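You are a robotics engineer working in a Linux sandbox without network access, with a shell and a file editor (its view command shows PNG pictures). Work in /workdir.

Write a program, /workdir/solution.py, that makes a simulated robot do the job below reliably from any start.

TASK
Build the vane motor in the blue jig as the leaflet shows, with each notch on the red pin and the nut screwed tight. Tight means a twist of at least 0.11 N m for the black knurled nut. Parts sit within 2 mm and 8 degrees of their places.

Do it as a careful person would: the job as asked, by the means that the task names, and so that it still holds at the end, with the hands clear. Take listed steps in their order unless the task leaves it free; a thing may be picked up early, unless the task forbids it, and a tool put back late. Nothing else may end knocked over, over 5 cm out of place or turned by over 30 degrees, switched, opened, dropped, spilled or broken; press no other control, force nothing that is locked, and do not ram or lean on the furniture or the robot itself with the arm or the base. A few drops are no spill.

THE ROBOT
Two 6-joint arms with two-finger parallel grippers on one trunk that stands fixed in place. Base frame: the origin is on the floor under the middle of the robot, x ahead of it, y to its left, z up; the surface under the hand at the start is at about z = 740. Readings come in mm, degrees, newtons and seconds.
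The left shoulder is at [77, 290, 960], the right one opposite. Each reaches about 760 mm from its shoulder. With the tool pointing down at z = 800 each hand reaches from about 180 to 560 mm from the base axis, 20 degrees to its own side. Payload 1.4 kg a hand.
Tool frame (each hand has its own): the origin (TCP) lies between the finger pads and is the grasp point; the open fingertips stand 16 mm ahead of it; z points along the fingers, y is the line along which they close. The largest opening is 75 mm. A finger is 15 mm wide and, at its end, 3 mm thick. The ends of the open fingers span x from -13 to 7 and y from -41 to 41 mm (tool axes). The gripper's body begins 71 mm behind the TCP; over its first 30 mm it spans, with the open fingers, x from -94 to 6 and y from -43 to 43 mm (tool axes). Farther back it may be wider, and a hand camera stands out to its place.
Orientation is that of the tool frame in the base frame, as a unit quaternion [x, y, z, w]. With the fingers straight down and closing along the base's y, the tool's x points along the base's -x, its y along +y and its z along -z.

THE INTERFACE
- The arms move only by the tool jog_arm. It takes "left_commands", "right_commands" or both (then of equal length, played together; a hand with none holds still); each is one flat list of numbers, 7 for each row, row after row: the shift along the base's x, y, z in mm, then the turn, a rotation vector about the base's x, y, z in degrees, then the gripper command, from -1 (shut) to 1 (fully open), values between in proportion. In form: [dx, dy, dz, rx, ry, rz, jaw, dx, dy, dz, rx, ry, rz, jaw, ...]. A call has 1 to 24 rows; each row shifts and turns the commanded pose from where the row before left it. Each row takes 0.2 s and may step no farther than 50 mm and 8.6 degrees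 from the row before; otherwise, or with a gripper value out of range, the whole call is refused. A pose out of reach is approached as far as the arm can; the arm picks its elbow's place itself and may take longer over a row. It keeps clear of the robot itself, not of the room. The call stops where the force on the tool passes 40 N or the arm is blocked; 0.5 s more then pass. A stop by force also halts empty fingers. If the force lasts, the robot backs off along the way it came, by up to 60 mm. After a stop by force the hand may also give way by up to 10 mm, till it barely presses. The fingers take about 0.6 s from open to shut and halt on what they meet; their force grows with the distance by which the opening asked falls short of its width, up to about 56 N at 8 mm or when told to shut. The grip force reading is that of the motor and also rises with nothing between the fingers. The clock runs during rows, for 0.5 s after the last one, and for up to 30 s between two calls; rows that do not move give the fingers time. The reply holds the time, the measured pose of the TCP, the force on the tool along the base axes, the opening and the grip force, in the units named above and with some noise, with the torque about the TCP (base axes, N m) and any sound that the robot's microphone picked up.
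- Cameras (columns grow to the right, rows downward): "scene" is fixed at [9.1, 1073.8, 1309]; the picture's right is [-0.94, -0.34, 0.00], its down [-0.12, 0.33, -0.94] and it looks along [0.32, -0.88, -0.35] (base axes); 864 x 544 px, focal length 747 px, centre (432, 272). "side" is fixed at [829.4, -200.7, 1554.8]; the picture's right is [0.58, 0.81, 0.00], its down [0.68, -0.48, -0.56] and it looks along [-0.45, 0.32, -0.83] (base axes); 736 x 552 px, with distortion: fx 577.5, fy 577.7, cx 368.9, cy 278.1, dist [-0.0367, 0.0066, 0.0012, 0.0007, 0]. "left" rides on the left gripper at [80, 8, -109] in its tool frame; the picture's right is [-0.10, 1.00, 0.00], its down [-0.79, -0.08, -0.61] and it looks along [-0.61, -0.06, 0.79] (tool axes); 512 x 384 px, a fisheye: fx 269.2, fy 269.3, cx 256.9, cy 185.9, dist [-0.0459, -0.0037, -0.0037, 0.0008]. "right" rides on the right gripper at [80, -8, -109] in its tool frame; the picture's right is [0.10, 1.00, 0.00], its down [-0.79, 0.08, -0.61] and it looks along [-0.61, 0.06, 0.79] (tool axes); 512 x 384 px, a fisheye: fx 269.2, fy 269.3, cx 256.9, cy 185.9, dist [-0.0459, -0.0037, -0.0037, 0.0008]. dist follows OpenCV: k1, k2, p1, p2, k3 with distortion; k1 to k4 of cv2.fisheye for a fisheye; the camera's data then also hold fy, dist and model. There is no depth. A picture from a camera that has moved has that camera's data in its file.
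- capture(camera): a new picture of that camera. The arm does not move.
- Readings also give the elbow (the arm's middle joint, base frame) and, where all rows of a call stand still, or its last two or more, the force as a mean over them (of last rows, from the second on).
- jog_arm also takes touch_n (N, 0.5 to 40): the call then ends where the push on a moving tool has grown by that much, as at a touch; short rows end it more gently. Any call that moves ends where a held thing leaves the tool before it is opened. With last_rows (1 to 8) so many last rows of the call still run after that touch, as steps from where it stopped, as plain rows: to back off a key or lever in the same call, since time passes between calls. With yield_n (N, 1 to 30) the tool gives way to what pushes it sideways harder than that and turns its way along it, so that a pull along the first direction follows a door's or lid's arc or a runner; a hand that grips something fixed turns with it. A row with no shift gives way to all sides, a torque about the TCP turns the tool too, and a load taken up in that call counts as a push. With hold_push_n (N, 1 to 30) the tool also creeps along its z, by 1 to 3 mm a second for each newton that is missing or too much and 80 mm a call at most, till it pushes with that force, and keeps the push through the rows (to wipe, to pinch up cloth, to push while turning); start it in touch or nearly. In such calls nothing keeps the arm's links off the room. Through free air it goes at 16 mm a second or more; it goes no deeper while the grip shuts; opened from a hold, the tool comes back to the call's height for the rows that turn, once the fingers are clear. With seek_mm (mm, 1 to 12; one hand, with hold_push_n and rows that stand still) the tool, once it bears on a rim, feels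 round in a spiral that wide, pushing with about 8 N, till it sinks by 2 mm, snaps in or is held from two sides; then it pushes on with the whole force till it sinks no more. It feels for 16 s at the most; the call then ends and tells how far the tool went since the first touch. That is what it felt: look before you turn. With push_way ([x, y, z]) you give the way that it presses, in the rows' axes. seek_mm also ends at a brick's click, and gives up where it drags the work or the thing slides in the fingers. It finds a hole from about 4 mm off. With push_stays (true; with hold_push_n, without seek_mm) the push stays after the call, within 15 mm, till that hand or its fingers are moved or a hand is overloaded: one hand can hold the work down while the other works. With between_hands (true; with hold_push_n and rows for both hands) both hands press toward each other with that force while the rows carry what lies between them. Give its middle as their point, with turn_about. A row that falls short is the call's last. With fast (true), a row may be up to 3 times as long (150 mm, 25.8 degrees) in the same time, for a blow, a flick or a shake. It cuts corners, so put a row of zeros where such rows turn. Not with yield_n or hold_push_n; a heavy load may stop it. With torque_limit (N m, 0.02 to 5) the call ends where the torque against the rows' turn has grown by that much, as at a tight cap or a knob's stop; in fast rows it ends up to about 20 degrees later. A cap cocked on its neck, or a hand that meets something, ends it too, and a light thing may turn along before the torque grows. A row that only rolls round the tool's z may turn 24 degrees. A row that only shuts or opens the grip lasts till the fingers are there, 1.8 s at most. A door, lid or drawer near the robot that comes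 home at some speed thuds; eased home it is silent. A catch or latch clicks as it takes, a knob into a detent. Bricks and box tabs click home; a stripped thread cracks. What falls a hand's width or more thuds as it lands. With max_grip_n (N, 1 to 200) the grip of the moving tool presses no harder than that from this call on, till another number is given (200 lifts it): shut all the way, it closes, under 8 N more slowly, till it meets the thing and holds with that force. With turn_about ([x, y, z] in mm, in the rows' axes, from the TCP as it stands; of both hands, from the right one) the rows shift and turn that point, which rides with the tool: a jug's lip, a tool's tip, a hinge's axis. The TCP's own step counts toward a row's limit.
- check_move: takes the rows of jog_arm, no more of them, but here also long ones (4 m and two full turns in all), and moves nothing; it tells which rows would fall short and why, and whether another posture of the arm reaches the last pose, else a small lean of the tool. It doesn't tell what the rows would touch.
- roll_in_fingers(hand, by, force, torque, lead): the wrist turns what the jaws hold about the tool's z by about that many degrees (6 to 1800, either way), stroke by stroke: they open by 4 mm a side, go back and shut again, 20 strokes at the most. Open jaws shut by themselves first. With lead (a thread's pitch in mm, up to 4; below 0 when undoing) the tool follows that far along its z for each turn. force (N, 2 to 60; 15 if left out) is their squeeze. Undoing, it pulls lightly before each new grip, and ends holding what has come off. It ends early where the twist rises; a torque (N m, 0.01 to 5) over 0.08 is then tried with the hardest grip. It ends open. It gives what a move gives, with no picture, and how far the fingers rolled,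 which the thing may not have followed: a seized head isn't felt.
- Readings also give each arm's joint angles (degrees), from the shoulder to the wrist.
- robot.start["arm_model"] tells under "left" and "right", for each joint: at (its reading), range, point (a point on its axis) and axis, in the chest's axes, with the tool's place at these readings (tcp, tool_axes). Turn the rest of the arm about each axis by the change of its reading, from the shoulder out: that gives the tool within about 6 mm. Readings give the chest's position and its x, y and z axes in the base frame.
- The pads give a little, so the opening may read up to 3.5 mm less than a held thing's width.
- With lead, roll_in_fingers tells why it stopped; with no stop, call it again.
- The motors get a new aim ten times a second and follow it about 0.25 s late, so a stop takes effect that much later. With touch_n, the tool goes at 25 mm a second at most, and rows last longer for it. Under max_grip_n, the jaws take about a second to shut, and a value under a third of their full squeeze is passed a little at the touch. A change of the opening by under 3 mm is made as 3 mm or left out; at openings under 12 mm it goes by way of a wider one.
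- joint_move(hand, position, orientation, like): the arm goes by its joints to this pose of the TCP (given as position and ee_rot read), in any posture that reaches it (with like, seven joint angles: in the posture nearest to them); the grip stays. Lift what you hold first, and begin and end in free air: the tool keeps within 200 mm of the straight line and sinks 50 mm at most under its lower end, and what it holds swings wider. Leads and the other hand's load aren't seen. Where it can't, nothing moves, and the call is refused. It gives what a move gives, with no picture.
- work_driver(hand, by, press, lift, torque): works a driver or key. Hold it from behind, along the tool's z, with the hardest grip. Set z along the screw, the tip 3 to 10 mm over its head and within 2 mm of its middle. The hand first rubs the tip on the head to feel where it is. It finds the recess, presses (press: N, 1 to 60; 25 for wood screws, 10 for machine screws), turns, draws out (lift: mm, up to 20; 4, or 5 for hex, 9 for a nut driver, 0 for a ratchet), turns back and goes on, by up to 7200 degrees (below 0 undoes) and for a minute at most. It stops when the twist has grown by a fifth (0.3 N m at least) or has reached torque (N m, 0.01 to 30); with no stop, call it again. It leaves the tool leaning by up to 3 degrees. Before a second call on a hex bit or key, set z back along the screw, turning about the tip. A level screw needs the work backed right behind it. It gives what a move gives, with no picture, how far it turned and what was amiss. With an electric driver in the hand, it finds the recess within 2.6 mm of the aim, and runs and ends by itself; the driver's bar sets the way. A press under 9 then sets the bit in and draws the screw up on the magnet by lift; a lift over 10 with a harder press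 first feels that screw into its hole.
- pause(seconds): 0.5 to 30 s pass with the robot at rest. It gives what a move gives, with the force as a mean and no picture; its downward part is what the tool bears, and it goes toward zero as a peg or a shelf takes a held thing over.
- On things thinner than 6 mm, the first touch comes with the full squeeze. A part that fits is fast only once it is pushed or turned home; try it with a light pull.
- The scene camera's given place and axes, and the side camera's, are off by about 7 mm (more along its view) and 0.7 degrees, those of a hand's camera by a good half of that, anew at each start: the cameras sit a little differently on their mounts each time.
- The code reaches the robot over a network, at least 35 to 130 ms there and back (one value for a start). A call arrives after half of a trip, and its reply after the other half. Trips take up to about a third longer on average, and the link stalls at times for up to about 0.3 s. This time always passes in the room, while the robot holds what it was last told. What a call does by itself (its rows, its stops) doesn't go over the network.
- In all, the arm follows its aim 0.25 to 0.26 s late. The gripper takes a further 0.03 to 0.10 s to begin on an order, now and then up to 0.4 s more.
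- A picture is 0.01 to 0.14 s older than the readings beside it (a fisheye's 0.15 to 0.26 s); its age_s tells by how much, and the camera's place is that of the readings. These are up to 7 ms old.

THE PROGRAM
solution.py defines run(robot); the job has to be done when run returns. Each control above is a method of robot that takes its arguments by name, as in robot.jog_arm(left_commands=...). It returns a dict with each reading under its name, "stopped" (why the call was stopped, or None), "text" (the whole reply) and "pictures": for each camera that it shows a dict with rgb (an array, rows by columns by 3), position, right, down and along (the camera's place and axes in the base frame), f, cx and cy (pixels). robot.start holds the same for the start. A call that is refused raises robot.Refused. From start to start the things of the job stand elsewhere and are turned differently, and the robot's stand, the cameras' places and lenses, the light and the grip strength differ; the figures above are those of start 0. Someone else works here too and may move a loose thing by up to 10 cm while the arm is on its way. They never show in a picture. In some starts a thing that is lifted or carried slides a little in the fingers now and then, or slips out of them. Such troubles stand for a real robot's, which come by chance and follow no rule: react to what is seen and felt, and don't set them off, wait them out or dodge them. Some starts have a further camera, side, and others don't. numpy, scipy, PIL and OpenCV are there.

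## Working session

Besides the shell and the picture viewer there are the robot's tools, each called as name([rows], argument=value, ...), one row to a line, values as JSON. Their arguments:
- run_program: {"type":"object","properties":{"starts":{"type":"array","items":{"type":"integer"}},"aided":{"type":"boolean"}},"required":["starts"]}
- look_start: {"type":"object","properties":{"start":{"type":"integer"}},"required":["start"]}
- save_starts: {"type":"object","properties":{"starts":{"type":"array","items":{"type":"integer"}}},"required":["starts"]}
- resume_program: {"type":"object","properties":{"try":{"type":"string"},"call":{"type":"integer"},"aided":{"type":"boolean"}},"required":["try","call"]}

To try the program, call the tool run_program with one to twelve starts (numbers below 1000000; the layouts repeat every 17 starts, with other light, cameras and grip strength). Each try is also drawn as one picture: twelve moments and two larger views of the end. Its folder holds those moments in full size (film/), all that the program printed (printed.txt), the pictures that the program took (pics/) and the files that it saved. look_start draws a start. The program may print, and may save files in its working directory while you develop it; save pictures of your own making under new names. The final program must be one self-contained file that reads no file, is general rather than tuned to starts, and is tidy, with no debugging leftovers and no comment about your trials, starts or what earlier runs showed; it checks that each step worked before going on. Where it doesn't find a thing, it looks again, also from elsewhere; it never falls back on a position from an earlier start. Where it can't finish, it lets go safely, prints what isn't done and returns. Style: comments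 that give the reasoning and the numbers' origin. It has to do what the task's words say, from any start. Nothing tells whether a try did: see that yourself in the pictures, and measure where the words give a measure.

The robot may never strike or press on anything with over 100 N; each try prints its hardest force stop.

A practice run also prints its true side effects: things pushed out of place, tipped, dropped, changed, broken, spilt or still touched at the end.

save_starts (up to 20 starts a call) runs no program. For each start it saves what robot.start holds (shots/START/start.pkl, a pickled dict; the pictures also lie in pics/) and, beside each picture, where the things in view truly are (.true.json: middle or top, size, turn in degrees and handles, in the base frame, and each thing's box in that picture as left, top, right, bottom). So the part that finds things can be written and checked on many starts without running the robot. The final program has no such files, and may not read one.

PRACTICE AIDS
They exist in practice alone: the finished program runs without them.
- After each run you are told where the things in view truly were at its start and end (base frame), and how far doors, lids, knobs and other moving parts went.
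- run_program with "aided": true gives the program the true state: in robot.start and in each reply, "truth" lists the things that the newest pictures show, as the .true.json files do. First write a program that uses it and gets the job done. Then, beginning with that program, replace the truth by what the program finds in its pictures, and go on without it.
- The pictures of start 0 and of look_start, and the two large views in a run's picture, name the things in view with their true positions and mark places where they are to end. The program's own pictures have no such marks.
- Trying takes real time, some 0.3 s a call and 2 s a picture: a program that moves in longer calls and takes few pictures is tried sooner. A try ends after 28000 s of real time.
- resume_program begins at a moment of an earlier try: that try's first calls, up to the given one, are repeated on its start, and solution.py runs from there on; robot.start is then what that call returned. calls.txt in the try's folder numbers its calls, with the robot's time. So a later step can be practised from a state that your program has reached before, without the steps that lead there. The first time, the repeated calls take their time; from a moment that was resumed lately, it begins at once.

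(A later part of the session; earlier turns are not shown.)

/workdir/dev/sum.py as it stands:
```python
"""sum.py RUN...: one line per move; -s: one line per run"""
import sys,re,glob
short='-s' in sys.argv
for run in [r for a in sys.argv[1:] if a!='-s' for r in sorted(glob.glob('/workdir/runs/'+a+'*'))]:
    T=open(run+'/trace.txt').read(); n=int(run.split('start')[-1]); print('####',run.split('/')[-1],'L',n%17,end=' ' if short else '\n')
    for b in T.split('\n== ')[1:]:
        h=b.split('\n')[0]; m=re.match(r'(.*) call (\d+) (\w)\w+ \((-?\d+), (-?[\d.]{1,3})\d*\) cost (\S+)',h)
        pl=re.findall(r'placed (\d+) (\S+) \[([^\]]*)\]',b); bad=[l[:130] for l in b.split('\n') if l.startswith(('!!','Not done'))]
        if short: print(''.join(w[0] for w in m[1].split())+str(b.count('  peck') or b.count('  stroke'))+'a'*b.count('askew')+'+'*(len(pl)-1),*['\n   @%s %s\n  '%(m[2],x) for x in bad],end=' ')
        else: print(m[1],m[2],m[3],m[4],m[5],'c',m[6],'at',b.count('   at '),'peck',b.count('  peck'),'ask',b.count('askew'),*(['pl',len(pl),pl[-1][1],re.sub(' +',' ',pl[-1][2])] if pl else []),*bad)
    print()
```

```bash
cd /workdir && ls && wc -l src/*.py && python3 dev/sum.py -s 035
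```

```text
build.py
crops.py
dev
lay.py
mont.py
old
pics
runs
shots
solution.py
src
src_bak10
src_bak11
src_bak12
src_bak13
src_bak14
src_bak6
src_bak7
src_bak8
src_bak9
start0
   364 src/a_geometry.py
   208 src/b_vision.py
   333 src/c_arm.py
   179 src/d_bench.py
   139 src/e_plan.py
   313 src/f_survey.py
   534 src/g_job.py
  2070 total
#### 035_start224 L 3 b1 lp1 r1 c1 v1+ v4+ v4 v1 up1 b1 n1 s17 
#### 035_start225 L 4 b0 b1 lp1 roif0 
   @120 !! the rotor is not where it was
   roif0 
   @132 !! STOP call 139 out of reach ['right hand out of reach, approached as far as the arm can: row 5 (row 5: the arm would meet the ot
   
   @132 !! the right arm fell short: out of reach
   roif0 roif0 roif0 
   @158 !! the rotor is not where it was
   roif0 r1 c0 
   @200 !! STOP call 210 out of reach ["right hand out of reach, approached as far as the arm can: row 9 (row 9: the arm would meet the ro
   
   @200 !! STOP call 210 it found no way there; nothing moved ["right hand out of reach, approached as far as the arm can: row 9 (row 9: t
   
   @200 !! the right arm fell short: out of reach
   c1 v1 v1 v1 v7a+ up0aa 
   @352 !! the upper plate sits askew in the fingers
   up0 up1a b1+ n2a s25 
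#### 035_start226 L 5 b1 lp1 r1 c1 v1 v1 v1 v1 up0 up1 b1 n1+ s16 
#### 035_start227 L 6 b1 lp1 r0 r1 c1a v1+ v1 v1+ v1 up0 up0 
   @254 !! STOP call 264 stopped in row 7 (left hand): the held thing left the tool; the comman []
   
   @254 !! the left arm fell short: stopped in row 7 (left hand): the held thing left the tool; the commanded pose is now the measured one
   up1 b1 n1 s12 
   @342 !! bias 430 [ 0.1 -0.1 -1.1  0.5  0.  -0.1]
   
#### 035_start228 L 7 b2a lp1 r1 c1 v1 v1+ v1 v1a up1 b1 n1 s13 
#### 035_start229 L 8 b1 lp1 r1 c1 v5 v1 v1 v1 up1 b1 n1++ s16 
#### 035_start230 L 9 b1 
   @36 !! adrift 47 [ 4.2  2.7 11.8  0.9 -0.8 -0.3] [ 56.  59.  44.  69.  86. -39.]
   lp1 r0 
   @80 !! the rotor is not where it was
   
   @80 Not done: fit the rotor, fit the cylinder, fit the vane, fit the vane, fit the vane, fit the vane, fit the upper plate, fit the be
   
#### 035_start231 L 10 b2 lp1 
   @74 !! adrift 83 [ 4.2 -2.  15.8 -0.8 -1.4  0.1] [ 26.  65.  35.  78.  81. 107.]
   r1 c0 c0 
   @140 !! STOP call 149 stopped in row 6 (right hand): the held thing left the tool; the comma []
   
   @140 !! the right arm fell short: stopped in row 6 (right hand): the held thing left the tool; the commanded pose is now the measured o
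   c1 v1 v1 v3 v3+ up0 
   @292 !! bias 305 [ 0.1 -1.   1.1 -0.4 -0.1  0.3]
   up1 b1 n1 s27 
   @403 !! STOP call 546 stopped in row 14 (left hand): the held thing left the tool; the comma []
   
   @403 !! STOP call 580 stopped in row 10 (left hand): the held thing left the tool; the comma []
   
   @403 !! STOP call 596 stopped in row 14 (left hand): the held thing left the tool; the comma []
   
#### 035_start232 L 11 b1 lp1 r1 c1 v1+ v1+ v1++ v2 up0 
   @247 !! STOP call 257 stopped in row 24 (left hand): the held thing left the tool; the comma []
   
   @247 !! the left arm fell short: stopped in row 24 (left hand): the held thing left the tool; the commanded pose is now the measured on
   up0 
   @266 !! the upper plate is not where it was
   up0 
   @279 !! the upper plate is not where it was
   up0 
   @290 !! the upper plate is not where it was
   up0 
   @305 !! the upper plate is not where it was
   up0 
   @316 !! the upper plate is not where it was
   up0 
   @329 !! the upper plate is not where it was
   up0 
   @346 !! the upper plate is not where it was
   up0 up0 
   @361 !! the upper plate is not where it was
   up0 
   @423 !! the upper plate is not where it was
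   up0 up0 
   @494 !! the upper plate is not where it was
   up0 
   @561 !! the upper plate is not where it was
   up0 
   @620 Not done: fit the upper plate, fit the bearing, fit the nut, tighten the nut. Stopped because the upper plate is not where it was.
   
#### 035_start233 L 12 b1 lp1 r0 r1 c0 c1 v1 v1a+ 
   @164 !! adrift 175 [ -0.9   0.6 -13.4   0.5   0.9   0.2] [ 21.  67.  33.  75.  81. -69.]
   
   @164 !! adrift 180 [ 7.9 -3.6 10.7 -0.7 -2.2 -0.1] [ 21.  66.  31.  75.  81. -70.]
   v1+ v1 up0 up1 b2 n1aa 
   @310 !! the nut sits askew in the fingers
   n1 s22 
   @358 !! bias 556 [ 0.  -0.2 -1.   0.4 -0.  -0.1]
   
#### 035_start234 L 13 b1 lp1 r1 c1 v1 v1 v1 v1 up1 b1 n1 s14 
#### 035_start238 L 0 b1 lp1 r1 c1 v3+ v1+ v1 v2 up0 up1 b0 b0 
   @291 !! the bearing is not where it was
   b1 n0 
   @325 !! the nut is turned otherwise than it seemed from above
   noif0 
   @331 !! the nut is not where it was
   n1aa 
   @342 !! adrift 379 [ -4.1  -4.5 -16.   -0.9   1.   -0. ] [42. 62. 42. 47. 89. -1.]
   s13 
   @384 !! bias 424 [-0.2 -0.6  1.1 -0.5 -0.  -0.1]
   
```

```bash
cd /workdir && cat src/a_geometry.py src/c_arm.py
```

```text
"""Builds the vane motor in the blue jig, part by part, as the leaflet shows.

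The arms are soft and their readings are degrees off, while the parts fit
within half a millimetre. So every thing is located by fitting the edges of its
model to the hand cameras' pictures, each arm is calibrated on the fixed jig,
and the last tenths of a millimetre are left to light contact.

Lengths are in mm. Poses are 4 x 4 matrices. Angles are in radians, except for
yaws, leans and the constants, which are in degrees.
"""
import itertools

import cv2
import numpy as np
from scipy.ndimage import uniform_filter1d
from scipy.spatial.transform import Rotation

TABLE = 740.0  # height of the bench top, as the task gives it
UP = np.array([0.0, 0.0, 1.0])


class Trouble(Exception):
    """A step did not work; the text says what was seen or felt."""


class Lost(Trouble):
    """The thing is neither in the fingers nor where it was."""


# ---------------------------------------------------------------- poses
# Most of these also take whole arrays of poses, so that many grips can be judged at once.

CROSS = np.cross(np.eye(3)[:, None], np.eye(3))


def skew(vector):
    return np.einsum('ijk,...j->...ik', CROSS, vector)


def rotation(vector):
    turn, angle = skew(vector), np.linalg.norm(vector, axis=-1)[..., None, None] / np.pi
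    return np.eye(3) + np.sinc(angle) * turn + np.sinc(angle / 2) ** 2 / 2 * turn @ turn


def rotation_vector(matrix):
    sine = np.einsum('ijk,...kj->...i', CROSS, matrix) / 2
    angle = np.arctan2(np.linalg.norm(sine, axis=-1), (np.einsum('...ii', matrix) - 1) / 2)
    return sine / np.sinc(angle / np.pi)[..., None]


def squared(axes):
    """The rotation whose columns are nearest to three rounded axes."""
    left, _, right = np.linalg.svd(np.transpose(axes))
    return left @ right


def pose(position=(0, 0, 0), axes=np.eye(3)):
    result = np.zeros(np.broadcast_shapes(np.shape(position)[:-1], axes.shape[:-2]) + (4, 4))
    result[..., :3, :3], result[..., :3, 3], result[..., 3, 3] = axes, position, 1
    return result


def upright(x, y, z, yaw=0.0):
    return pose((x, y, z), rotation(UP * np.radians(yaw)))


def tipped(height, degrees):
    """A frame at this height whose z axis is tipped toward +x."""
    return pose(UP * height, rotation([0, np.radians(degrees), 0]))


def inverse(frame):
    return np.linalg.inv(frame)


def carry(frame, points):
    return np.asarray(points) @ frame[:3, :3].T + frame[:3, 3]


def moved(frame, twist):
    """The frame shifted by twist[:3] and turned about its origin by twist[3:]."""
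    return pose(frame[..., :3, 3] + twist[..., :3], rotation(twist[..., 3:]) @ frame[..., :3, :3])


def raised(frame, height):
    return pose(UP * height) @ frame


def gap(start, end):
    """The twist that moves one frame onto another."""
    turn = end[..., :3, :3] @ start[..., :3, :3].swapaxes(-1, -2)
    return np.concatenate([end[..., :3, 3] - start[..., :3, 3], rotation_vector(turn)], -1)


def lever(offset):
    """Turns a twist about one point into the twist about a point that lies at this offset."""
    result = np.eye(6)
    result[:3, 3:] = -skew(offset)
    return result


def yaw_of(frame):
    return np.degrees(np.arctan2(frame[..., 1, 0] - frame[..., 0, 1], frame[..., 0, 0] + frame[..., 1, 1]))


def tilt_of(frame):
    return np.degrees(np.arccos(np.clip(frame[2, 2], -1, 1)))


def wrapped(degrees, period=360):
    return (degrees + period / 2) % period - period / 2


def ramp(value, low, high):
    """0 at low and beyond, 1 at high and beyond."""
    return np.clip((value - low) / (high - low), 0, 1)


def apart(first, second):
    """Level distance between two frames."""
    return np.linalg.norm(first[:2, 3] - second[:2, 3])


def hoop(radius, height, angles=range(0, 360, 10)):
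    """Points on a level circle round the z axis."""
    angles = np.radians(angles)
    return np.c_[radius * np.cos(angles), radius * np.sin(angles), np.full(len(angles), height)]


def tool_axes(yaw, lean):
    """Fingers down with their wide side toward yaw, the tips swung forward by lean."""
    return rotation(UP * np.radians(yaw)) @ rotation([0, np.pi - np.radians(lean), 0])


def heading(tool):
    """The yaw that tool_axes was given."""
    return yaw_of(tool * [-1, 1, -1, 1])


def spread(shift, turn):
    """Six standard deviations of a pose, from millimetres and degrees."""
    return np.r_[np.ones(3) * shift, np.ones(3) * np.radians(turn)]


# ---------------------------------------------------------------- models of the things

SPACING = 1.6  # between samples on an edge: 3 pixels at the fingertips


class Prism:
    """An upright column, round (size is a radius) or square-cornered (two sides)."""

    def __init__(self, size, foot, top, at=(0, 0), mode='add'):
        self.round = np.isscalar(size)
        self.half = size if self.round else np.array(size) / 2
        self.foot, self.top, self.at, self.mode = foot, top, np.array(at, float), mode

    def holds(self, points):
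        x, y, z = points[:, 0] - self.at[0], points[:, 1] - self.at[1], points[:, 2]
        if self.round:
            within = x * x + y * y < self.half ** 2
        else:
            within = (np.abs(x) < self.half[0]) & (np.abs(y) < self.half[1])
        return within & (z > self.foot) & (z < self.top)

    def levels(self):
        """Heights at which upright edges are sampled; too short ones are left out."""
        count = int((self.top - self.foot) / SPACING)
        return np.linspace(self.foot, self.top, count + 2)[1:-1] if count > 2 else []

    def edges(self):
        """Rows of a point and the normals of the two faces that meet in it."""
        if self.round:
            angles = np.linspace(0, 2 * np.pi, int(2 * np.pi * self.half / SPACING) + 4, False)
            rim = [(self.half * n, n) for n in np.c_[np.cos(angles), np.sin(angles)]]
        else:
            rim = [(self.half * (side * n + along * n[::-1]), side * n)
                   for n in np.eye(2) for side in (1, -1)
                   for along in np.linspace(-1, 1, int(2 * self.half @ n[::-1] / SPACING) + 3)[1:-1]]
        rows = [[*(xy + self.at), z, *n, 0, *UP] for z in (self.foot, self.top) for xy, n in rim]
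        if not self.round:
            rows += [[*(self.half * [x, y] + self.at), z, 1, 0, 0, 0, 1, 0]
                     for x in (1, -1) for y in (1, -1) for z in self.levels()]
        return np.array(rows)


class Shape:
    """A thing made of prisms, with its foot at z = 0 and any notch toward +x."""

    posture = np.eye(4)

    def __init__(self, name, *prisms):
        self.name, self.prisms = name, prisms
        rows = [prism.edges() for prism in prisms]
        source = np.repeat(np.arange(len(rows)), [len(row) for row in rows])
        points, first, second = np.split(np.concatenate(rows), 3, axis=1)
        self.low, self.high = points.min(0) - 0.1, points.max(0) + 0.1
        # A real edge has matter in one or three of the four quarters round it.
        quarters = sum(self.holds(points + 0.05 * (a * first + b * second)).astype(int)
                       for a in (1, -1) for b in (1, -1))
        painted = np.array([p.mode == 'paint' for p in prisms])[source] & (quarters == 2)
        real = (quarters % 2 == 1) | (painted & ~self.holds(points + 0.05 * UP))
        real &= (points[:, 2] > 0) | (name != 'holder')  # its white foot is lost in its own shadow
        self.points, self.tangents = points[real], np.cross(second, first)[real]
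        self.source = source[real]
        self.radius = np.linalg.norm(self.points[:, :2], axis=1).max()
        # The outline is what shows from straight above, and so from most sides.
        self.outline = (self.tangents[:, 2] == 0) & (self.points[:, 2] > 1)
        for way in ([0.1, 0, 1], [-0.1, 0, 1], [0, 0.1, 1], [0, -0.1, 1]):
            self.outline &= ~self.hides(self.points, 1e4 * np.array(way))

    def holds(self, points):
        result = ((points > self.low) & (points < self.high)).all(-1)
        near, solid = points[result], np.zeros(result.sum(), bool)
        for prism in self.prisms:
            if prism.mode != 'paint':
                solid[prism.holds(near)] = prism.mode == 'add'
        result[result] = solid
        return result

    def covers(self, points, margin=0.0):
        """Which points lie under or over the shape, or within the margin of that."""
        xy, result = points[..., :2], False
        for prism in self.prisms:
            if prism.mode == 'add' and prism.round:
                result |= np.linalg.norm(xy - prism.at, axis=-1) < prism.half + margin
            elif prism.mode == 'add':
                result |= (np.abs(xy - prism.at) < prism.half + margin).all(-1)
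        return result

    def hides(self, points, eye):
        """Which points (in this shape's frame) it hides from the eye."""
        rays = eye - points
        rays /= np.linalg.norm(rays, axis=1)[:, None]
        steps = np.r_[0.3, 1, np.arange(2, 110, 1.7)]
        return self.holds(points[:, None] + rays[:, None] * steps[:, None]).any(1)

    def seen_from(self, eye):
        """Points, tangents and prism numbers of the edges and silhouettes in view."""
        rows = [np.c_[self.points, self.tangents, self.source]]
        for number, prism in enumerate(self.prisms):
            if prism.round and prism.mode == 'add':
                way = eye[:2] - prism.at
                opening = np.arccos(min(1, prism.half / np.linalg.norm(way)))
                for angle in np.arctan2(way[1], way[0]) + np.array([opening, -opening]):
                    xy = prism.at + prism.half * np.array([np.cos(angle), np.sin(angle)])
                    rows += [[[*xy, z, *UP, number]] for z in prism.levels()]
        rows = np.concatenate(rows)
        rows = rows[~self.hides(rows[:, :3], eye)]
        return rows[:, :3], rows[:, 3:6], rows[:, 6]

    def profile(self, eye):
        """Points and tangents of the edges by which the shape is sought."""
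        return self.points[self.outline], self.tangents[self.outline]


class Fallen(Shape):
    """A shape that is off its foot, until a swing about y by so many degrees makes the better shape of it.

    posture: the frame of the standing model. prisms: its rough bulk.
    """

    def __init__(self, standing, posture, swing, better, *prisms):
        super().__init__(standing.name, *prisms)
        self.standing, self.posture, self.better = standing, posture, better
        self.righted = posture @ inverse(better.posture)  # the better shape's frame in this one's
        self.swung = tipped(0, 90 - swing) @ inverse(self.righted)  # this frame after the swing, over a place

    def seen_from(self, eye):
        points, tangents, source = self.standing.seen_from(carry(inverse(self.posture), eye))
        return carry(self.posture, points), tangents @ self.posture[:3, :3].T, source

    def profile(self, eye):
        return self.seen_from(eye)[:2]


# The sizes were measured by fitting these models to pictures from many sides.
RED_PIN = (27.74, 0)
JIG = Shape(
    'jig', Prism((89, 89), 0, 5.7), Prism((133, 23), 0, 4.7),
    Prism(4.15, 4.7, 7.4, (57, 0)), Prism(4.15, 4.7, 7.4, (-57, 0)), Prism(39.7, 5.7, 23.7),
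    Prism(15.6, 19.5, 23.7, mode='cut'), Prism((9.5, 9.5), 8, 19.5, mode='cut'),
    Prism(2.3, 23.7, 64, RED_PIN),
    Prism(2.42, 23.7, 64, (-24.26, 20.55)), Prism(2.42, 23.7, 64, (-24.26, -20.55)))
BEARING = Shape('bearing', Prism(14, 0, 8), Prism(6.5, 0, 8, mode='cut'),
                Prism(11.8, 0, 8, mode='paint'), Prism(8.4, 0, 8, mode='paint'))
LOWER_PLATE = Shape('lower plate', Prism(29, 0, 10), Prism(7, 0, 10, mode='cut'),
                    Prism((8, 6.1), 0, 10, (28.6, 0), 'cut'))
UPPER_PLATE = Shape('upper plate', *LOWER_PLATE.prisms, Prism(15.6, 6, 10, mode='cut'))
CYLINDER = Shape('cylinder', Prism(29, 0, 24), Prism(22.4, 0, 24, (-2, 0), 'cut'),
                 Prism((8, 6.1), 0, 24, (28.6, 0), 'cut'))
ROTOR = Shape(
    'rotor', Prism(19.7, 26.2, 49.5),
    *(Prism((14, 4.8), 26.2, 49.5, (x, 0), 'cut') for x in (16.2, -16.2)),
    *(Prism((4.8, 14), 26.2, 49.5, (0, y), 'cut') for y in (16.2, -16.2)),
    Prism(5.9, 49.5, 62.5), Prism(3.8, 62.5, 76), Prism(5.9, 12, 26.2), Prism((8, 8), 0, 12))
VANE = Shape('vane', Prism((10, 4), 0, 23))
NUT = Shape('nut', Prism(13.4, 4.6, 16), Prism(9, 0, 4.6), Prism(4, 0, 16, mode='cut'))
# A toppled rotor rests between two of its slots; its thread points toward +x.
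FALLEN = Fallen(ROTOR, tipped(19.7, 90) @ upright(0, 0, -37.85, 45), 90, ROTOR,
                Prism((23.3, 39.4), 0, 39.4), Prism((76, 12), 14, 26))
# A nut that has dropped may lie on its knurl or its face. So low over the bench the hand
# has room for a swing of 80 degrees; from there the nut tips the rest of the way.
LYING = Fallen(NUT, tipped(13.4, 90) @ pose(UP * -10.3), 80, NUT, Prism((16, 26.8), 0, 26.8))
UPTURNED = Fallen(NUT, tipped(16, 180), 80, LYING, Prism(13.4, 0, 16))
HOLDER = Shape('holder', Prism((192, 48), 0, 10.7, (29, 0)), Prism((48, 48), 0, 32.7, (101, 0)),
               Prism(6.5, 10, 32.7, (101, 0), 'cut'))
PLATES = (LOWER_PLATE, UPPER_PLATE)
BOSS, NOTCH, THREAD, SQUARE = 1, 2, 6, 8  # the numbers of those prisms in their shapes
ENDS = {FALLEN: (THREAD, SQUARE), LYING: (BOSS,)}  # what tells which way round these lie
VANE_SLOTS = (-51, -17, 17, 51)  # along the holder; each vane stands across it, 4 mm over its foot


class Thing:
    """A shape and where it is believed to be; for a vane in the holder, also its slot."""

    def __init__(self, shape, frame, slot=None):
        self.shape, self.frame, self.slot = shape, frame, slot
        self.balked = []  # the headings of grips that have failed on it


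TIPS = np.array([[7, 0, 16], [-6, 0, 16]])  # the ends of the fingertips' edge, in the tool frame


class Fingers:
    """The gripper at one opening, in the tool frame, as measured in its own pictures."""

    DEPTHS = [-16, 0, 8, 12, 20, 35, 52]                 # behind the TCP
    THICK = [2.8, 5.6, 6.9, 7.7, 11.05, 17.2, 24.5]
    BACK = [-6, -21, -29, -33, -41, -60, -96]            # the wide side's edge
    FRONT = 7                                            # the flat side, toward the camera

    def __init__(self, opening):
        self.half = opening / 2

    def corners(self, side):
        return np.array([[x, side * (self.half + y), -depth]
                         for depth, thick, back in zip(self.DEPTHS, self.THICK, self.BACK)
                         for x, y in ((self.FRONT, 0), (self.FRONT, thick), (back, 0))])

    def clearance(self, points):
        """About how far the nearest of the points is from fingers, body, camera and its rod."""
        x, y, depth = points[..., 0], np.abs(points[..., 1]) - self.half, -points[..., 2]
        finger = np.max([x - self.FRONT, 0.7 * (np.interp(depth, self.DEPTHS, self.BACK) - x),
                         -y, y - np.interp(depth, self.DEPTHS, self.THICK), -16 - depth], axis=0)
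        body = np.max([50 - depth, x - 10, -98 - x, y + self.half - 65], axis=0)
< truncated lines 347-418 >
..., 200, 200, 200])
        for _ in range(16):
            tool, slopes = self.chain(joints)
            error, slopes = (gap(tool, frame) * weight)[..., None], slopes.swapaxes(-1, -2) * weight
            size = np.linalg.norm(error, axis=-2, keepdims=True)
            if size.max() < 0.02:
                break
            normal = slopes @ slopes.swapaxes(-1, -2) + np.eye(6) * np.minimum(100, 5 * size)
            step = np.linalg.solve(normal, slopes @ error)[..., 0]
            step *= 0.6 / np.maximum(0.6, np.abs(step).max(-1, keepdims=True))
            joints = np.clip(joints + step, *self.limits)
        return joints, size[..., 0, 0] < 0.02

    def levers(self, joints):
        """The lever of the hand's weight about each joint; the weight sits 100 mm behind the TCP."""
        tool, slopes = self.chain(joints)
        return -(slopes[..., :3, :] + 100 * skew(tool[..., :3, 2]) @ slopes[..., 3:, :])[..., 2, :]

    def true_joints(self, joints):
        joints = joints + self.errors[OFFSET]
        return joints + self.errors[SAG] * self.levers(joints)

    def truly(self, joints):
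        return pose(self.errors[BASE]) @ self.chain(self.true_joints(joints))[0]

    def eye(self):
        """The camera in the tool frame."""
        return moved(self.mount, self.errors[EYE])

    def joints_for(self, frames):
        """The readings at which the tool is truly at these poses, and the degrees left to any limit.

        Those are -inf where a pose is out of reach.
        """
        way = frames[..., :2, 3] - self.pivots[0, :2]
        azimuth = np.degrees(np.arctan2(way[..., 1], way[..., 0]))
        roll = wrapped(heading(frames) - azimuth)
        guess = np.stack(np.broadcast_arrays(-self.side * azimuth, 40, 75, 60, 90, self.side * roll), -1)
        joints, reached = self.solve(pose(-self.errors[BASE]) @ frames, np.radians(guess))
        joints = joints - self.errors[SAG] * self.levers(joints) - self.errors[OFFSET]
        low = np.maximum(self.limits[0], np.radians([-180, -180, self.bend, -180, 0, -180]))
        room = np.degrees(np.minimum(joints - low, self.limits[1] - joints).min(-1))
        x, y, z, _ = np.moveaxis(self.chain(joints)[0] @ HAND, -2, 0)
        clear = (((x > BEAM_X) | (z > BEAM_Z)) & (np.hypot(x - self.pivots[0, 0], y - self.pivots[0, 1]) > MAST)).all(-1)
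        return joints, np.where(reached & clear, room, -np.inf)

    def hidden(self, frames, thing):
        """The share of a thing's top that the beam's edge (x = 157, z = 850 in pictures) hides from the camera."""
        x, _, z = np.moveaxis((frames @ self.mount)[..., :3, 3], -1, 0)
        middle, radius = carry(thing.frame, UP * thing.shape.high[2]), thing.shape.radius + 5
        return ramp(157 + (157 - x) * (850 - middle[2]) / np.maximum(z - 850, 1), middle[0] - radius, middle[0] + radius)

    def reaching(self, frame):
        """The readings for a pose; if it is too far the wrist leans in, if too near the hand moves out."""
        joints, room = self.joints_for(frame)
        if room > 1:
            return joints
        way = np.r_[frame[:2, 3] - self.pivots[0, :2], 0]
        axis = np.cross(way, UP) / np.linalg.norm(way)
        changes = [change for size in np.r_[0.5:6:0.5, 6:45:3] for change in (
            np.r_[0, 0, 0, np.radians(size) * axis], [2 * size, 0, 0, 0, 0, 0],
            np.r_[0, 0, 0, np.radians(size) * UP], np.r_[0, 0, 0, np.radians(-size) * UP])]
        joints, room = self.joints_for(moved(frame, np.array(changes)))
        if room.max() <= 1:
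            raise Trouble(f'the {self.hand} arm cannot reach {frame[:3, 3].round()}')
        return joints[np.argmax(room > 1)]

    def straight(self, start, goal):
        """Joint waypoints, 20 mm apart, of the straight way between two poses."""
        twist = gap(start, goal)
        count = int(np.linalg.norm(twist[:3]) / 20) + 1
        return [self.reaching(moved(start, twist * (k + 1) / count)) for k in range(count)]


class Arm(Kinematics):
    """Moves one arm. Every move is laid out in joint angles, because friction acts joint by joint."""

    def __init__(self, robot, hand):
        super().__init__(robot.start, hand)
        self.robot, self.rows = robot, []
        self.aim, self.jaw, self.load = self.zero.copy(), 1.0, 0.0
        self.bias, self.trail = np.zeros(6), TRAIL.copy()  # bias: against unmodelled weight
        self.breakaway = TRAIL[WRIST]
        self.adrift = False  # after a stop, until the robot's command is known again
        self.note(robot.start)

    def note(self, reply):
        """Keeps the readings of a reply: the angles, good to 0.06 degrees, refined by the pose."""
        self.reply = reply
        listed = np.radians(reply[self.hand + '_joint angles'])[JOINTS]
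        read = pose(reply[self.hand + '_position'], Rotation.from_quat(reply[self.hand + '_ee_rot']).as_matrix())
        tool, slopes = self.chain(listed)
        weight = np.radians(0.06) / spread(0.15, 0.06)
        error, slopes = gap(tool, read) * weight, slopes * weight[:, None]
        self.joints = listed + np.linalg.solve(slopes.T @ slopes + np.eye(6), slopes.T @ error)
        self.opening = reply[self.hand + '_grip_width']

    def tool(self):
        return self.truly(self.joints)

    def slopes_at(self, point):
        """The twist of a point of the tool for a unit turn of each joint."""
        tool, slopes = self.chain(self.true_joints(self.joints))
        return lever(tool[:3, :3] @ point) @ slopes

    def resting(self, joints):
        """The aims that hold the joints there, midway in their friction, with the load in the hand."""
        return joints + self.bias + self.load * self.chain(joints)[1][..., 2, :] / STIFFNESS

    def queue(self, aims):
        """Adds rows that take the command through these joint aims; a step over the limits is split."""
        for aim in np.clip(aims, *self.limits):
            whole = gap(self.chain(self.aim)[0], self.chain(aim)[0])
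            count = int(max(np.linalg.norm(whole[:3]) / 48, np.degrees(np.linalg.norm(whole[3:])) / 8.3)) + 1
            frames = self.chain(np.linspace(self.aim, aim, count + 1))[0]
            self.rows += [[*step[:3], *np.degrees(step[3:]), self.jaw]
                          for step in gap(frames[:-1], frames[1:]).round(9)]
            self.aim = aim

    def order(self, control, **arguments):
        """Calls one of the robot's controls; returns why it fell short, if it did."""
        try:
            self.note(control(**arguments))
            why = self.reply['stopped'] or 'out of reach' * ('out of reach' in self.reply['text'])
        except self.robot.Refused as refusal:
            why = str(refusal)
        if why:
            if 'torque' not in why: print('!! STOP call', LOG.base + len(LOG.log), why[:70], [line[:150] for line in self.reply['text'].split('\n') if 'out of reach' in line])  # DEBUG
            self.aim, self.adrift = self.joints.copy(), True
        return why

    def play(self, **options):
        """Sends the queued rows. A stop is trouble, except that under a torque limit it is returned."""
        rows, self.rows, why = self.rows, [], ''
        while rows and not why:
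            commands = {self.hand + '_commands': np.ravel(rows[:24]).tolist()}
            rows, why = rows[24:], self.order(self.robot.jog_arm, **commands, **options)
        if why and 'torque_limit' in options:
            return why
        if self.adrift:
            self.regain()
        if why:
            raise (Lost if 'left the tool' in why else Trouble)(f'the {self.hand} arm fell short: {why}')
        return ''

    def regain(self):
        """After a stop the robot's command is unknown; a joint move to the present pose sets it anew."""
        self.aim, self.adrift = self.joints.copy(), False
        self.order(self.robot.joint_move, hand=self.hand, position=self.reply[self.hand + '_position'],
                   orientation=self.reply[self.hand + '_ee_rot'], like=self.reply[self.hand + '_joint angles'])

    def glide(self, path, speed):
        """Queues a ride through joint aims at up to speed (mm/s; 4 mm count as a degree of the tool).

        It always ends at 30 mm/s, so that the joints always trail alike when they stop.
        """
        path = np.array([self.aim, *path])
        twists = (self.chain((path[1:] + path[:-1]) / 2)[1] @ np.diff(path, axis=0)[..., None])[..., 0]
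        lengths = np.maximum(np.linalg.norm(twists[:, :3], axis=1), 4 * np.degrees(np.linalg.norm(twists[:, 3:], axis=1)))
        marks = np.r_[0, np.cumsum(lengths + 1e-3)]
        for count in itertools.count(1):
            row = np.arange(count)
            pace = np.minimum(np.minimum(12 + 10 * row, 6 + 7 * row[::-1]), 0.2 * speed)
            if pace.sum() >= marks[-1]:
                break
        at = np.cumsum(pace) / pace.sum() * marks[-1]
        self.queue(np.stack([np.interp(at, marks, column) for column in path.T], 1))

    def follow(self, path, speed=160, free=True, **options):
        """Goes through joint waypoints, each aim leading by what its joint trails.

        free: nothing is touched, so a joint that was running at the end shows by its miss
        how far off its lead is.
        """
        path = np.array([self.joints, *path])
        steps = np.diff(path, axis=0)
        lead = self.trail * np.tanh(3 * steps / self.trail)
        self.queue([self.resting(path[0]) + lead[0]])
        self.glide(self.resting(path[1:]) + lead, speed)
        self.queue([self.aim] * 2)
        stop = self.play(**options)
        if free and np.linalg.norm(gap(self.truly(path[-1]), self.tool())[:3]) > 12:  # far more than friction explains
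            print('!! adrift', LOG.base + len(LOG.log), report(gap(self.truly(path[-1]), self.tool())), np.degrees(self.joints).round())  # DEBUG
            return self.regain()
        miss = np.clip(path[-1] - self.joints, -0.01, 0.01) * (free & (np.abs(steps[-1]) > 1.2 * self.trail))
        self.bias += 0.2 * miss
        self.trail = np.clip(self.trail + 0.2 * miss * np.sign(steps[-1]), 0.5 * TRAIL, 2 * TRAIL)
        if np.abs(self.bias).max() > np.radians(1):  # more than weight explains: the command is not where it is reckoned
            print('!! bias', LOG.base + len(LOG.log), np.degrees(self.bias).round(1))  # DEBUG
            self.bias = np.zeros(6)
            self.regain()
        LOG.notes.append(('follow', len(LOG.log), steps[-1], path[-1] - self.joints, self.bias.copy(), self.trail.copy(), free, self.load))  # DEBUG
        return stop

    def line(self, goal, speed=80, free=True):
        """Moves the tool straight to a pose."""
        self.follow(self.straight(self.tool(), goal), speed, free)

    def drop_in(self, goal):
        """Comes down onto a pose anew from 10 mm above: a short, direct move would end in a jump."""
        for rise in (10, 0):
            self.follow([self.reaching(raised(goal, rise))], 60)

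    def touch_down(self, goal):
        """Goes down to a pose and beyond, and tells whether something stopped the tool.

        A free move ends at most 4 mm high. The last aim, 14 mm beyond, presses with 6 N.
        """
        for depth in (8, 14):
            self.line(raised(goal, -depth), 30, False)
            if self.tool()[2, 3] > goal[2, 3] - depth + 4.5:
                return True
        return False

    def travel(self, goal, hang=0.0):
        """Goes up to the safe height, across by the joints and down. hang: of a load, under the tips."""
        level = SAFE + 18 + hang
        start = self.tool()
        if apart(start, goal) < 20 and np.linalg.norm(gap(start, goal)[3:]) < 0.15:
            return self.line(goal, 120)
        over = raised(goal, max(0, level - goal[2, 3]))
        path = self.straight(start, raised(start, max(0, level - start[2, 3])))
        for joints in np.linspace(path[-1], self.reaching(over), 9)[1:]:
            between = self.truly(joints)
            path.append(self.reaching(raised(between, max(0, level - between[2, 3]))))
        self.follow(path + self.straight(over, goal) * int(over[2, 3] > goal[2, 3]))

    def peck(self, goal, point, depth, lift):
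        """Brings a point of the tool down onto its goal, aiming depth (mm) beyond it.

        Friction makes a slow push end in a jump of millimetres, but a short pulse moves a
        wrist joint by tenths. So the wrist aims the point (after a lift, if it rests on something)
        and then the shoulder alone comes down. Each millimetre of depth presses with 0.4 N.
        """
        slopes, used = self.slopes_at(point), [SHOULDER, *WRIST]
        error = gap(self.tool() @ pose(point), goal @ pose(point))
        step, start = np.zeros(6), self.joints
        step[used] = np.linalg.solve(slopes[[0, 1, 2, 5]][:, used], error[[0, 1, 2, 5]])
        taps = np.clip(step[WRIST], -0.025, 0.025)
        down = np.eye(6)[SHOULDER] * -np.sign(slopes[2, SHOULDER])
        high = self.resting(start) - lift * down * (self.trail + np.radians(0.8))
        self.queue([high] * (2 if lift else 1))
        high[WRIST] += taps
        pulse = high.copy()
        pulse[WRIST] += self.breakaway * np.tanh(taps / 0.0007) + (PULSE_GAIN - 1) * taps
        low = high.copy()
        low[SHOULDER] = (self.resting(start) + step + down * (self.trail + depth / abs(slopes[2, SHOULDER])))[SHOULDER]
        self.queue([pulse, high, (high + low) / 2, low, low, low])
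        self.play()
        # What a tap fell short by shows how much of the pulse went into breaking away.
        short = (taps - (self.joints - start)[WRIST]) * np.sign(taps) * (np.abs(taps) > 0.001)
        self.breakaway = np.clip(self.breakaway + np.clip(0.7 * short, -0.003, 0.003), 0.002, 0.03)
        LOG.notes.append(('peck', len(LOG.log), step, self.joints - start, self.breakaway.copy()))  # DEBUG

    def set_jaw(self, opening):
        """Sets the opening for the next rows; the 75 mm span the command's range in proportion."""
        self.jaw = opening / 37.5 - 1

    def grip(self, opening):
        """Queues taking the strain off the joints, so that nothing jumps, and then moving the fingers."""
        self.queue([self.resting(self.joints)])
        self.set_jaw(opening)
        self.queue([self.aim] * 2)

    def capture(self):
        return Picture(self, self.robot.capture(camera=self.hand)['pictures'][self.hand])

    def look(self):
        """A picture taken at rest. A stretched arm creeps on for a while, and its pictures lag by degrees."""
        picture = self.capture()
        for _ in range(4 if np.degrees(self.joints[ELBOW]) < 50 else 0):
            if self.order(self.robot.pause, seconds=0.5):
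                self.regain()
            earlier, picture = picture, self.capture()
            if (drift := picture.drift(earlier)) > 0.3: print('   drift', round(drift, 1), round(np.degrees(self.joints[ELBOW])))  # DEBUG
            if picture.drift(earlier) < 0.5:
                break
        return picture
```

```bash
cd /workdir && sed -n 340,364p src/a_geometry.py && sed -n 1,60p src/c_arm.py
```

```text
    def clearance(self, points):
        """About how far the nearest of the points is from fingers, body, camera and its rod."""
        x, y, depth = points[..., 0], np.abs(points[..., 1]) - self.half, -points[..., 2]
        finger = np.max([x - self.FRONT, 0.7 * (np.interp(depth, self.DEPTHS, self.BACK) - x),
                         -y, y - np.interp(depth, self.DEPTHS, self.THICK), -16 - depth], axis=0)
        body = np.max([50 - depth, x - 10, -98 - x, y + self.half - 65], axis=0)
        camera = (np.abs((points - [87, 0, -118]) @ rotation([0, -0.66, 0])) - [24, 26, 14]).max(-1)
        rod = np.max([110 - depth, x - 105, -x, y + self.half - 22], axis=0)
        return np.min([finger, body, camera, rod], axis=(0, -1))

    def seen_from(self, eye):
        """The silhouettes: the flat side's outer edge, the inner face's far edge, the tip."""
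        rows = []
        for side in (1, -1):
            outer = np.arange(-14.5, 42, 1.5)
            outer = np.c_[0 * outer + self.FRONT,
                          side * (self.half + np.interp(outer, self.DEPTHS, self.THICK)), -outer]
            inner = np.linspace([-12, side * (self.half + 0.7), 11], [-40, side * (self.half + 0.7), -30], 25)
            tip = np.linspace([7, side * (self.half + 1.2), 16], [7, side * (self.half + 1.8), 16], 8)
            rows += [np.c_[line, np.gradient(line, axis=0)] for line in (outer, inner, tip)]
        rows = np.concatenate(rows)
        return rows[:, :3], rows[:, 3:] / np.linalg.norm(rows[:, 3:], axis=1)[:, None], 0 * rows[:, 0]


# ---------------------------------------------------------------- the arms

JOINTS = [0, 1, 3, 4, 5, 6]  # of the seven that the robot lists, one is fixed
SHOULDER, ELBOW, WRIST = 1, 2, [3, 4, 5]
# How far friction lets each joint trail its aim, measured by small steps; each arm refines it.
TRAIL = np.radians([0.25, 0.75, 0.6, 0.45, 0.5, 0.35])
# A pulse of one row moves a wrist joint once it passes the trail, then by 1 / 2.3 of the rest.
PULSE_GAIN = 2.3
STIFFNESS = np.array([80, 80, 80, 40, 10, 10]) * 1000.0  # N mm per radian, from the force readings
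SAFE = TABLE + 100  # the tallest thing, the finished motor, stands 88 mm high
# The robot lets no corner of the open fingers, the gripper or the camera come
# nearer than x = 163 under z = 860, where its own beam is, nor within 70 mm of the
# axis of the arm's own shoulder (found with check_move).
BEAM_X, BEAM_Z, MAST = 163 + 4, 860 + 8, 70 + 25
HAND = np.array([[x, side * y, z, 1] for side in (1, -1) for x, y, z in (
    (7, 44, 16), (-6, 44, 16), (7, 56, -35), (-60, 56, -35), (10, 65, -50), (-98, 65, -50),
    (104, 18, -118), (95, 18, -97))]).T
# An arm's unknown errors, in this order, and how large each tends to be.
OFFSET, SAG, BASE, EYE = slice(0, 6), slice(6, 12), slice(12, 15), slice(15, 21)
ERROR_SIZES = np.r_[np.radians([2.5] * 6), np.radians([0.01, 0.3, 0.3, 0.6, 0.6, 0.01]) / 100,
                    [8, 5, 5], spread(4, 0.4)]


class Kinematics:
    """Where one arm's tool is for given joint readings, as the motors have it and in truth."""

    def __init__(self, start, hand):
        self.hand, self.side = hand, 1 if hand == 'left' else -1
        model, camera = start['arm_model'][hand], start['pictures'][hand]
        chest = pose(start['chest position'], squared(start['chest axes']))
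        self.zero = np.radians(model['at'])[JOINTS]
        self.limits = np.radians(model['range'])[JOINTS].T
        self.pivots = carry(chest, model['point'])[JOINTS]
        axes = np.array(model['axis'])[JOINTS] @ chest[:3, :3].T
        self.axes = axes / np.linalg.norm(axes, axis=1)[:, None]
        self.home = chest @ pose(model['tcp'], squared(model['tool_axes']))
        self.mount = inverse(self.home) @ pose(
            camera['position'], squared([camera['right'], camera['down'], camera['along']]))
        self.errors = np.zeros(len(ERROR_SIZES))
        self.bend = 29  # the least for the elbow: a straighter arm creeps, and reads forces that are not there

    def chain(self, joints):
        """The tool's pose by the model, and its twist for a unit turn of each joint."""
        turns, pivots = rotation(self.axes * (joints - self.zero)[..., None]), self.pivots[..., None]
        links = pose((pivots - turns @ pivots)[..., 0], turns)
        frames = np.stack(list(itertools.accumulate(np.moveaxis(links, -3, 0), np.matmul)), -3)
        tool = frames[..., -1, :, :] @ self.home
        axes = frames[..., :3, :3] @ self.axes[..., None]
        arms = (frames[..., :3, :3] @ pivots)[..., 0] + frames[..., :3, 3] - tool[..., None, :3, 3]
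        return tool, np.concatenate([skew(arms) @ axes, axes], -2)[..., 0].swapaxes(-1, -2)

    def solve(self, frame, joints):
        """Joint angles for a pose, starting from the given ones, and whether they reach it."""
        weight = np.array([1, 1, 1, 200, 200, 200])
        for _ in range(16):
            tool, slopes = self.chain(joints)
            error, slopes = (gap(tool, frame) * weight)[..., None], slopes.swapaxes(-1, -2) * weight
            size = np.linalg.norm(error, axis=-2, keepdims=True)
            if size.max() < 0.02:
                break
```

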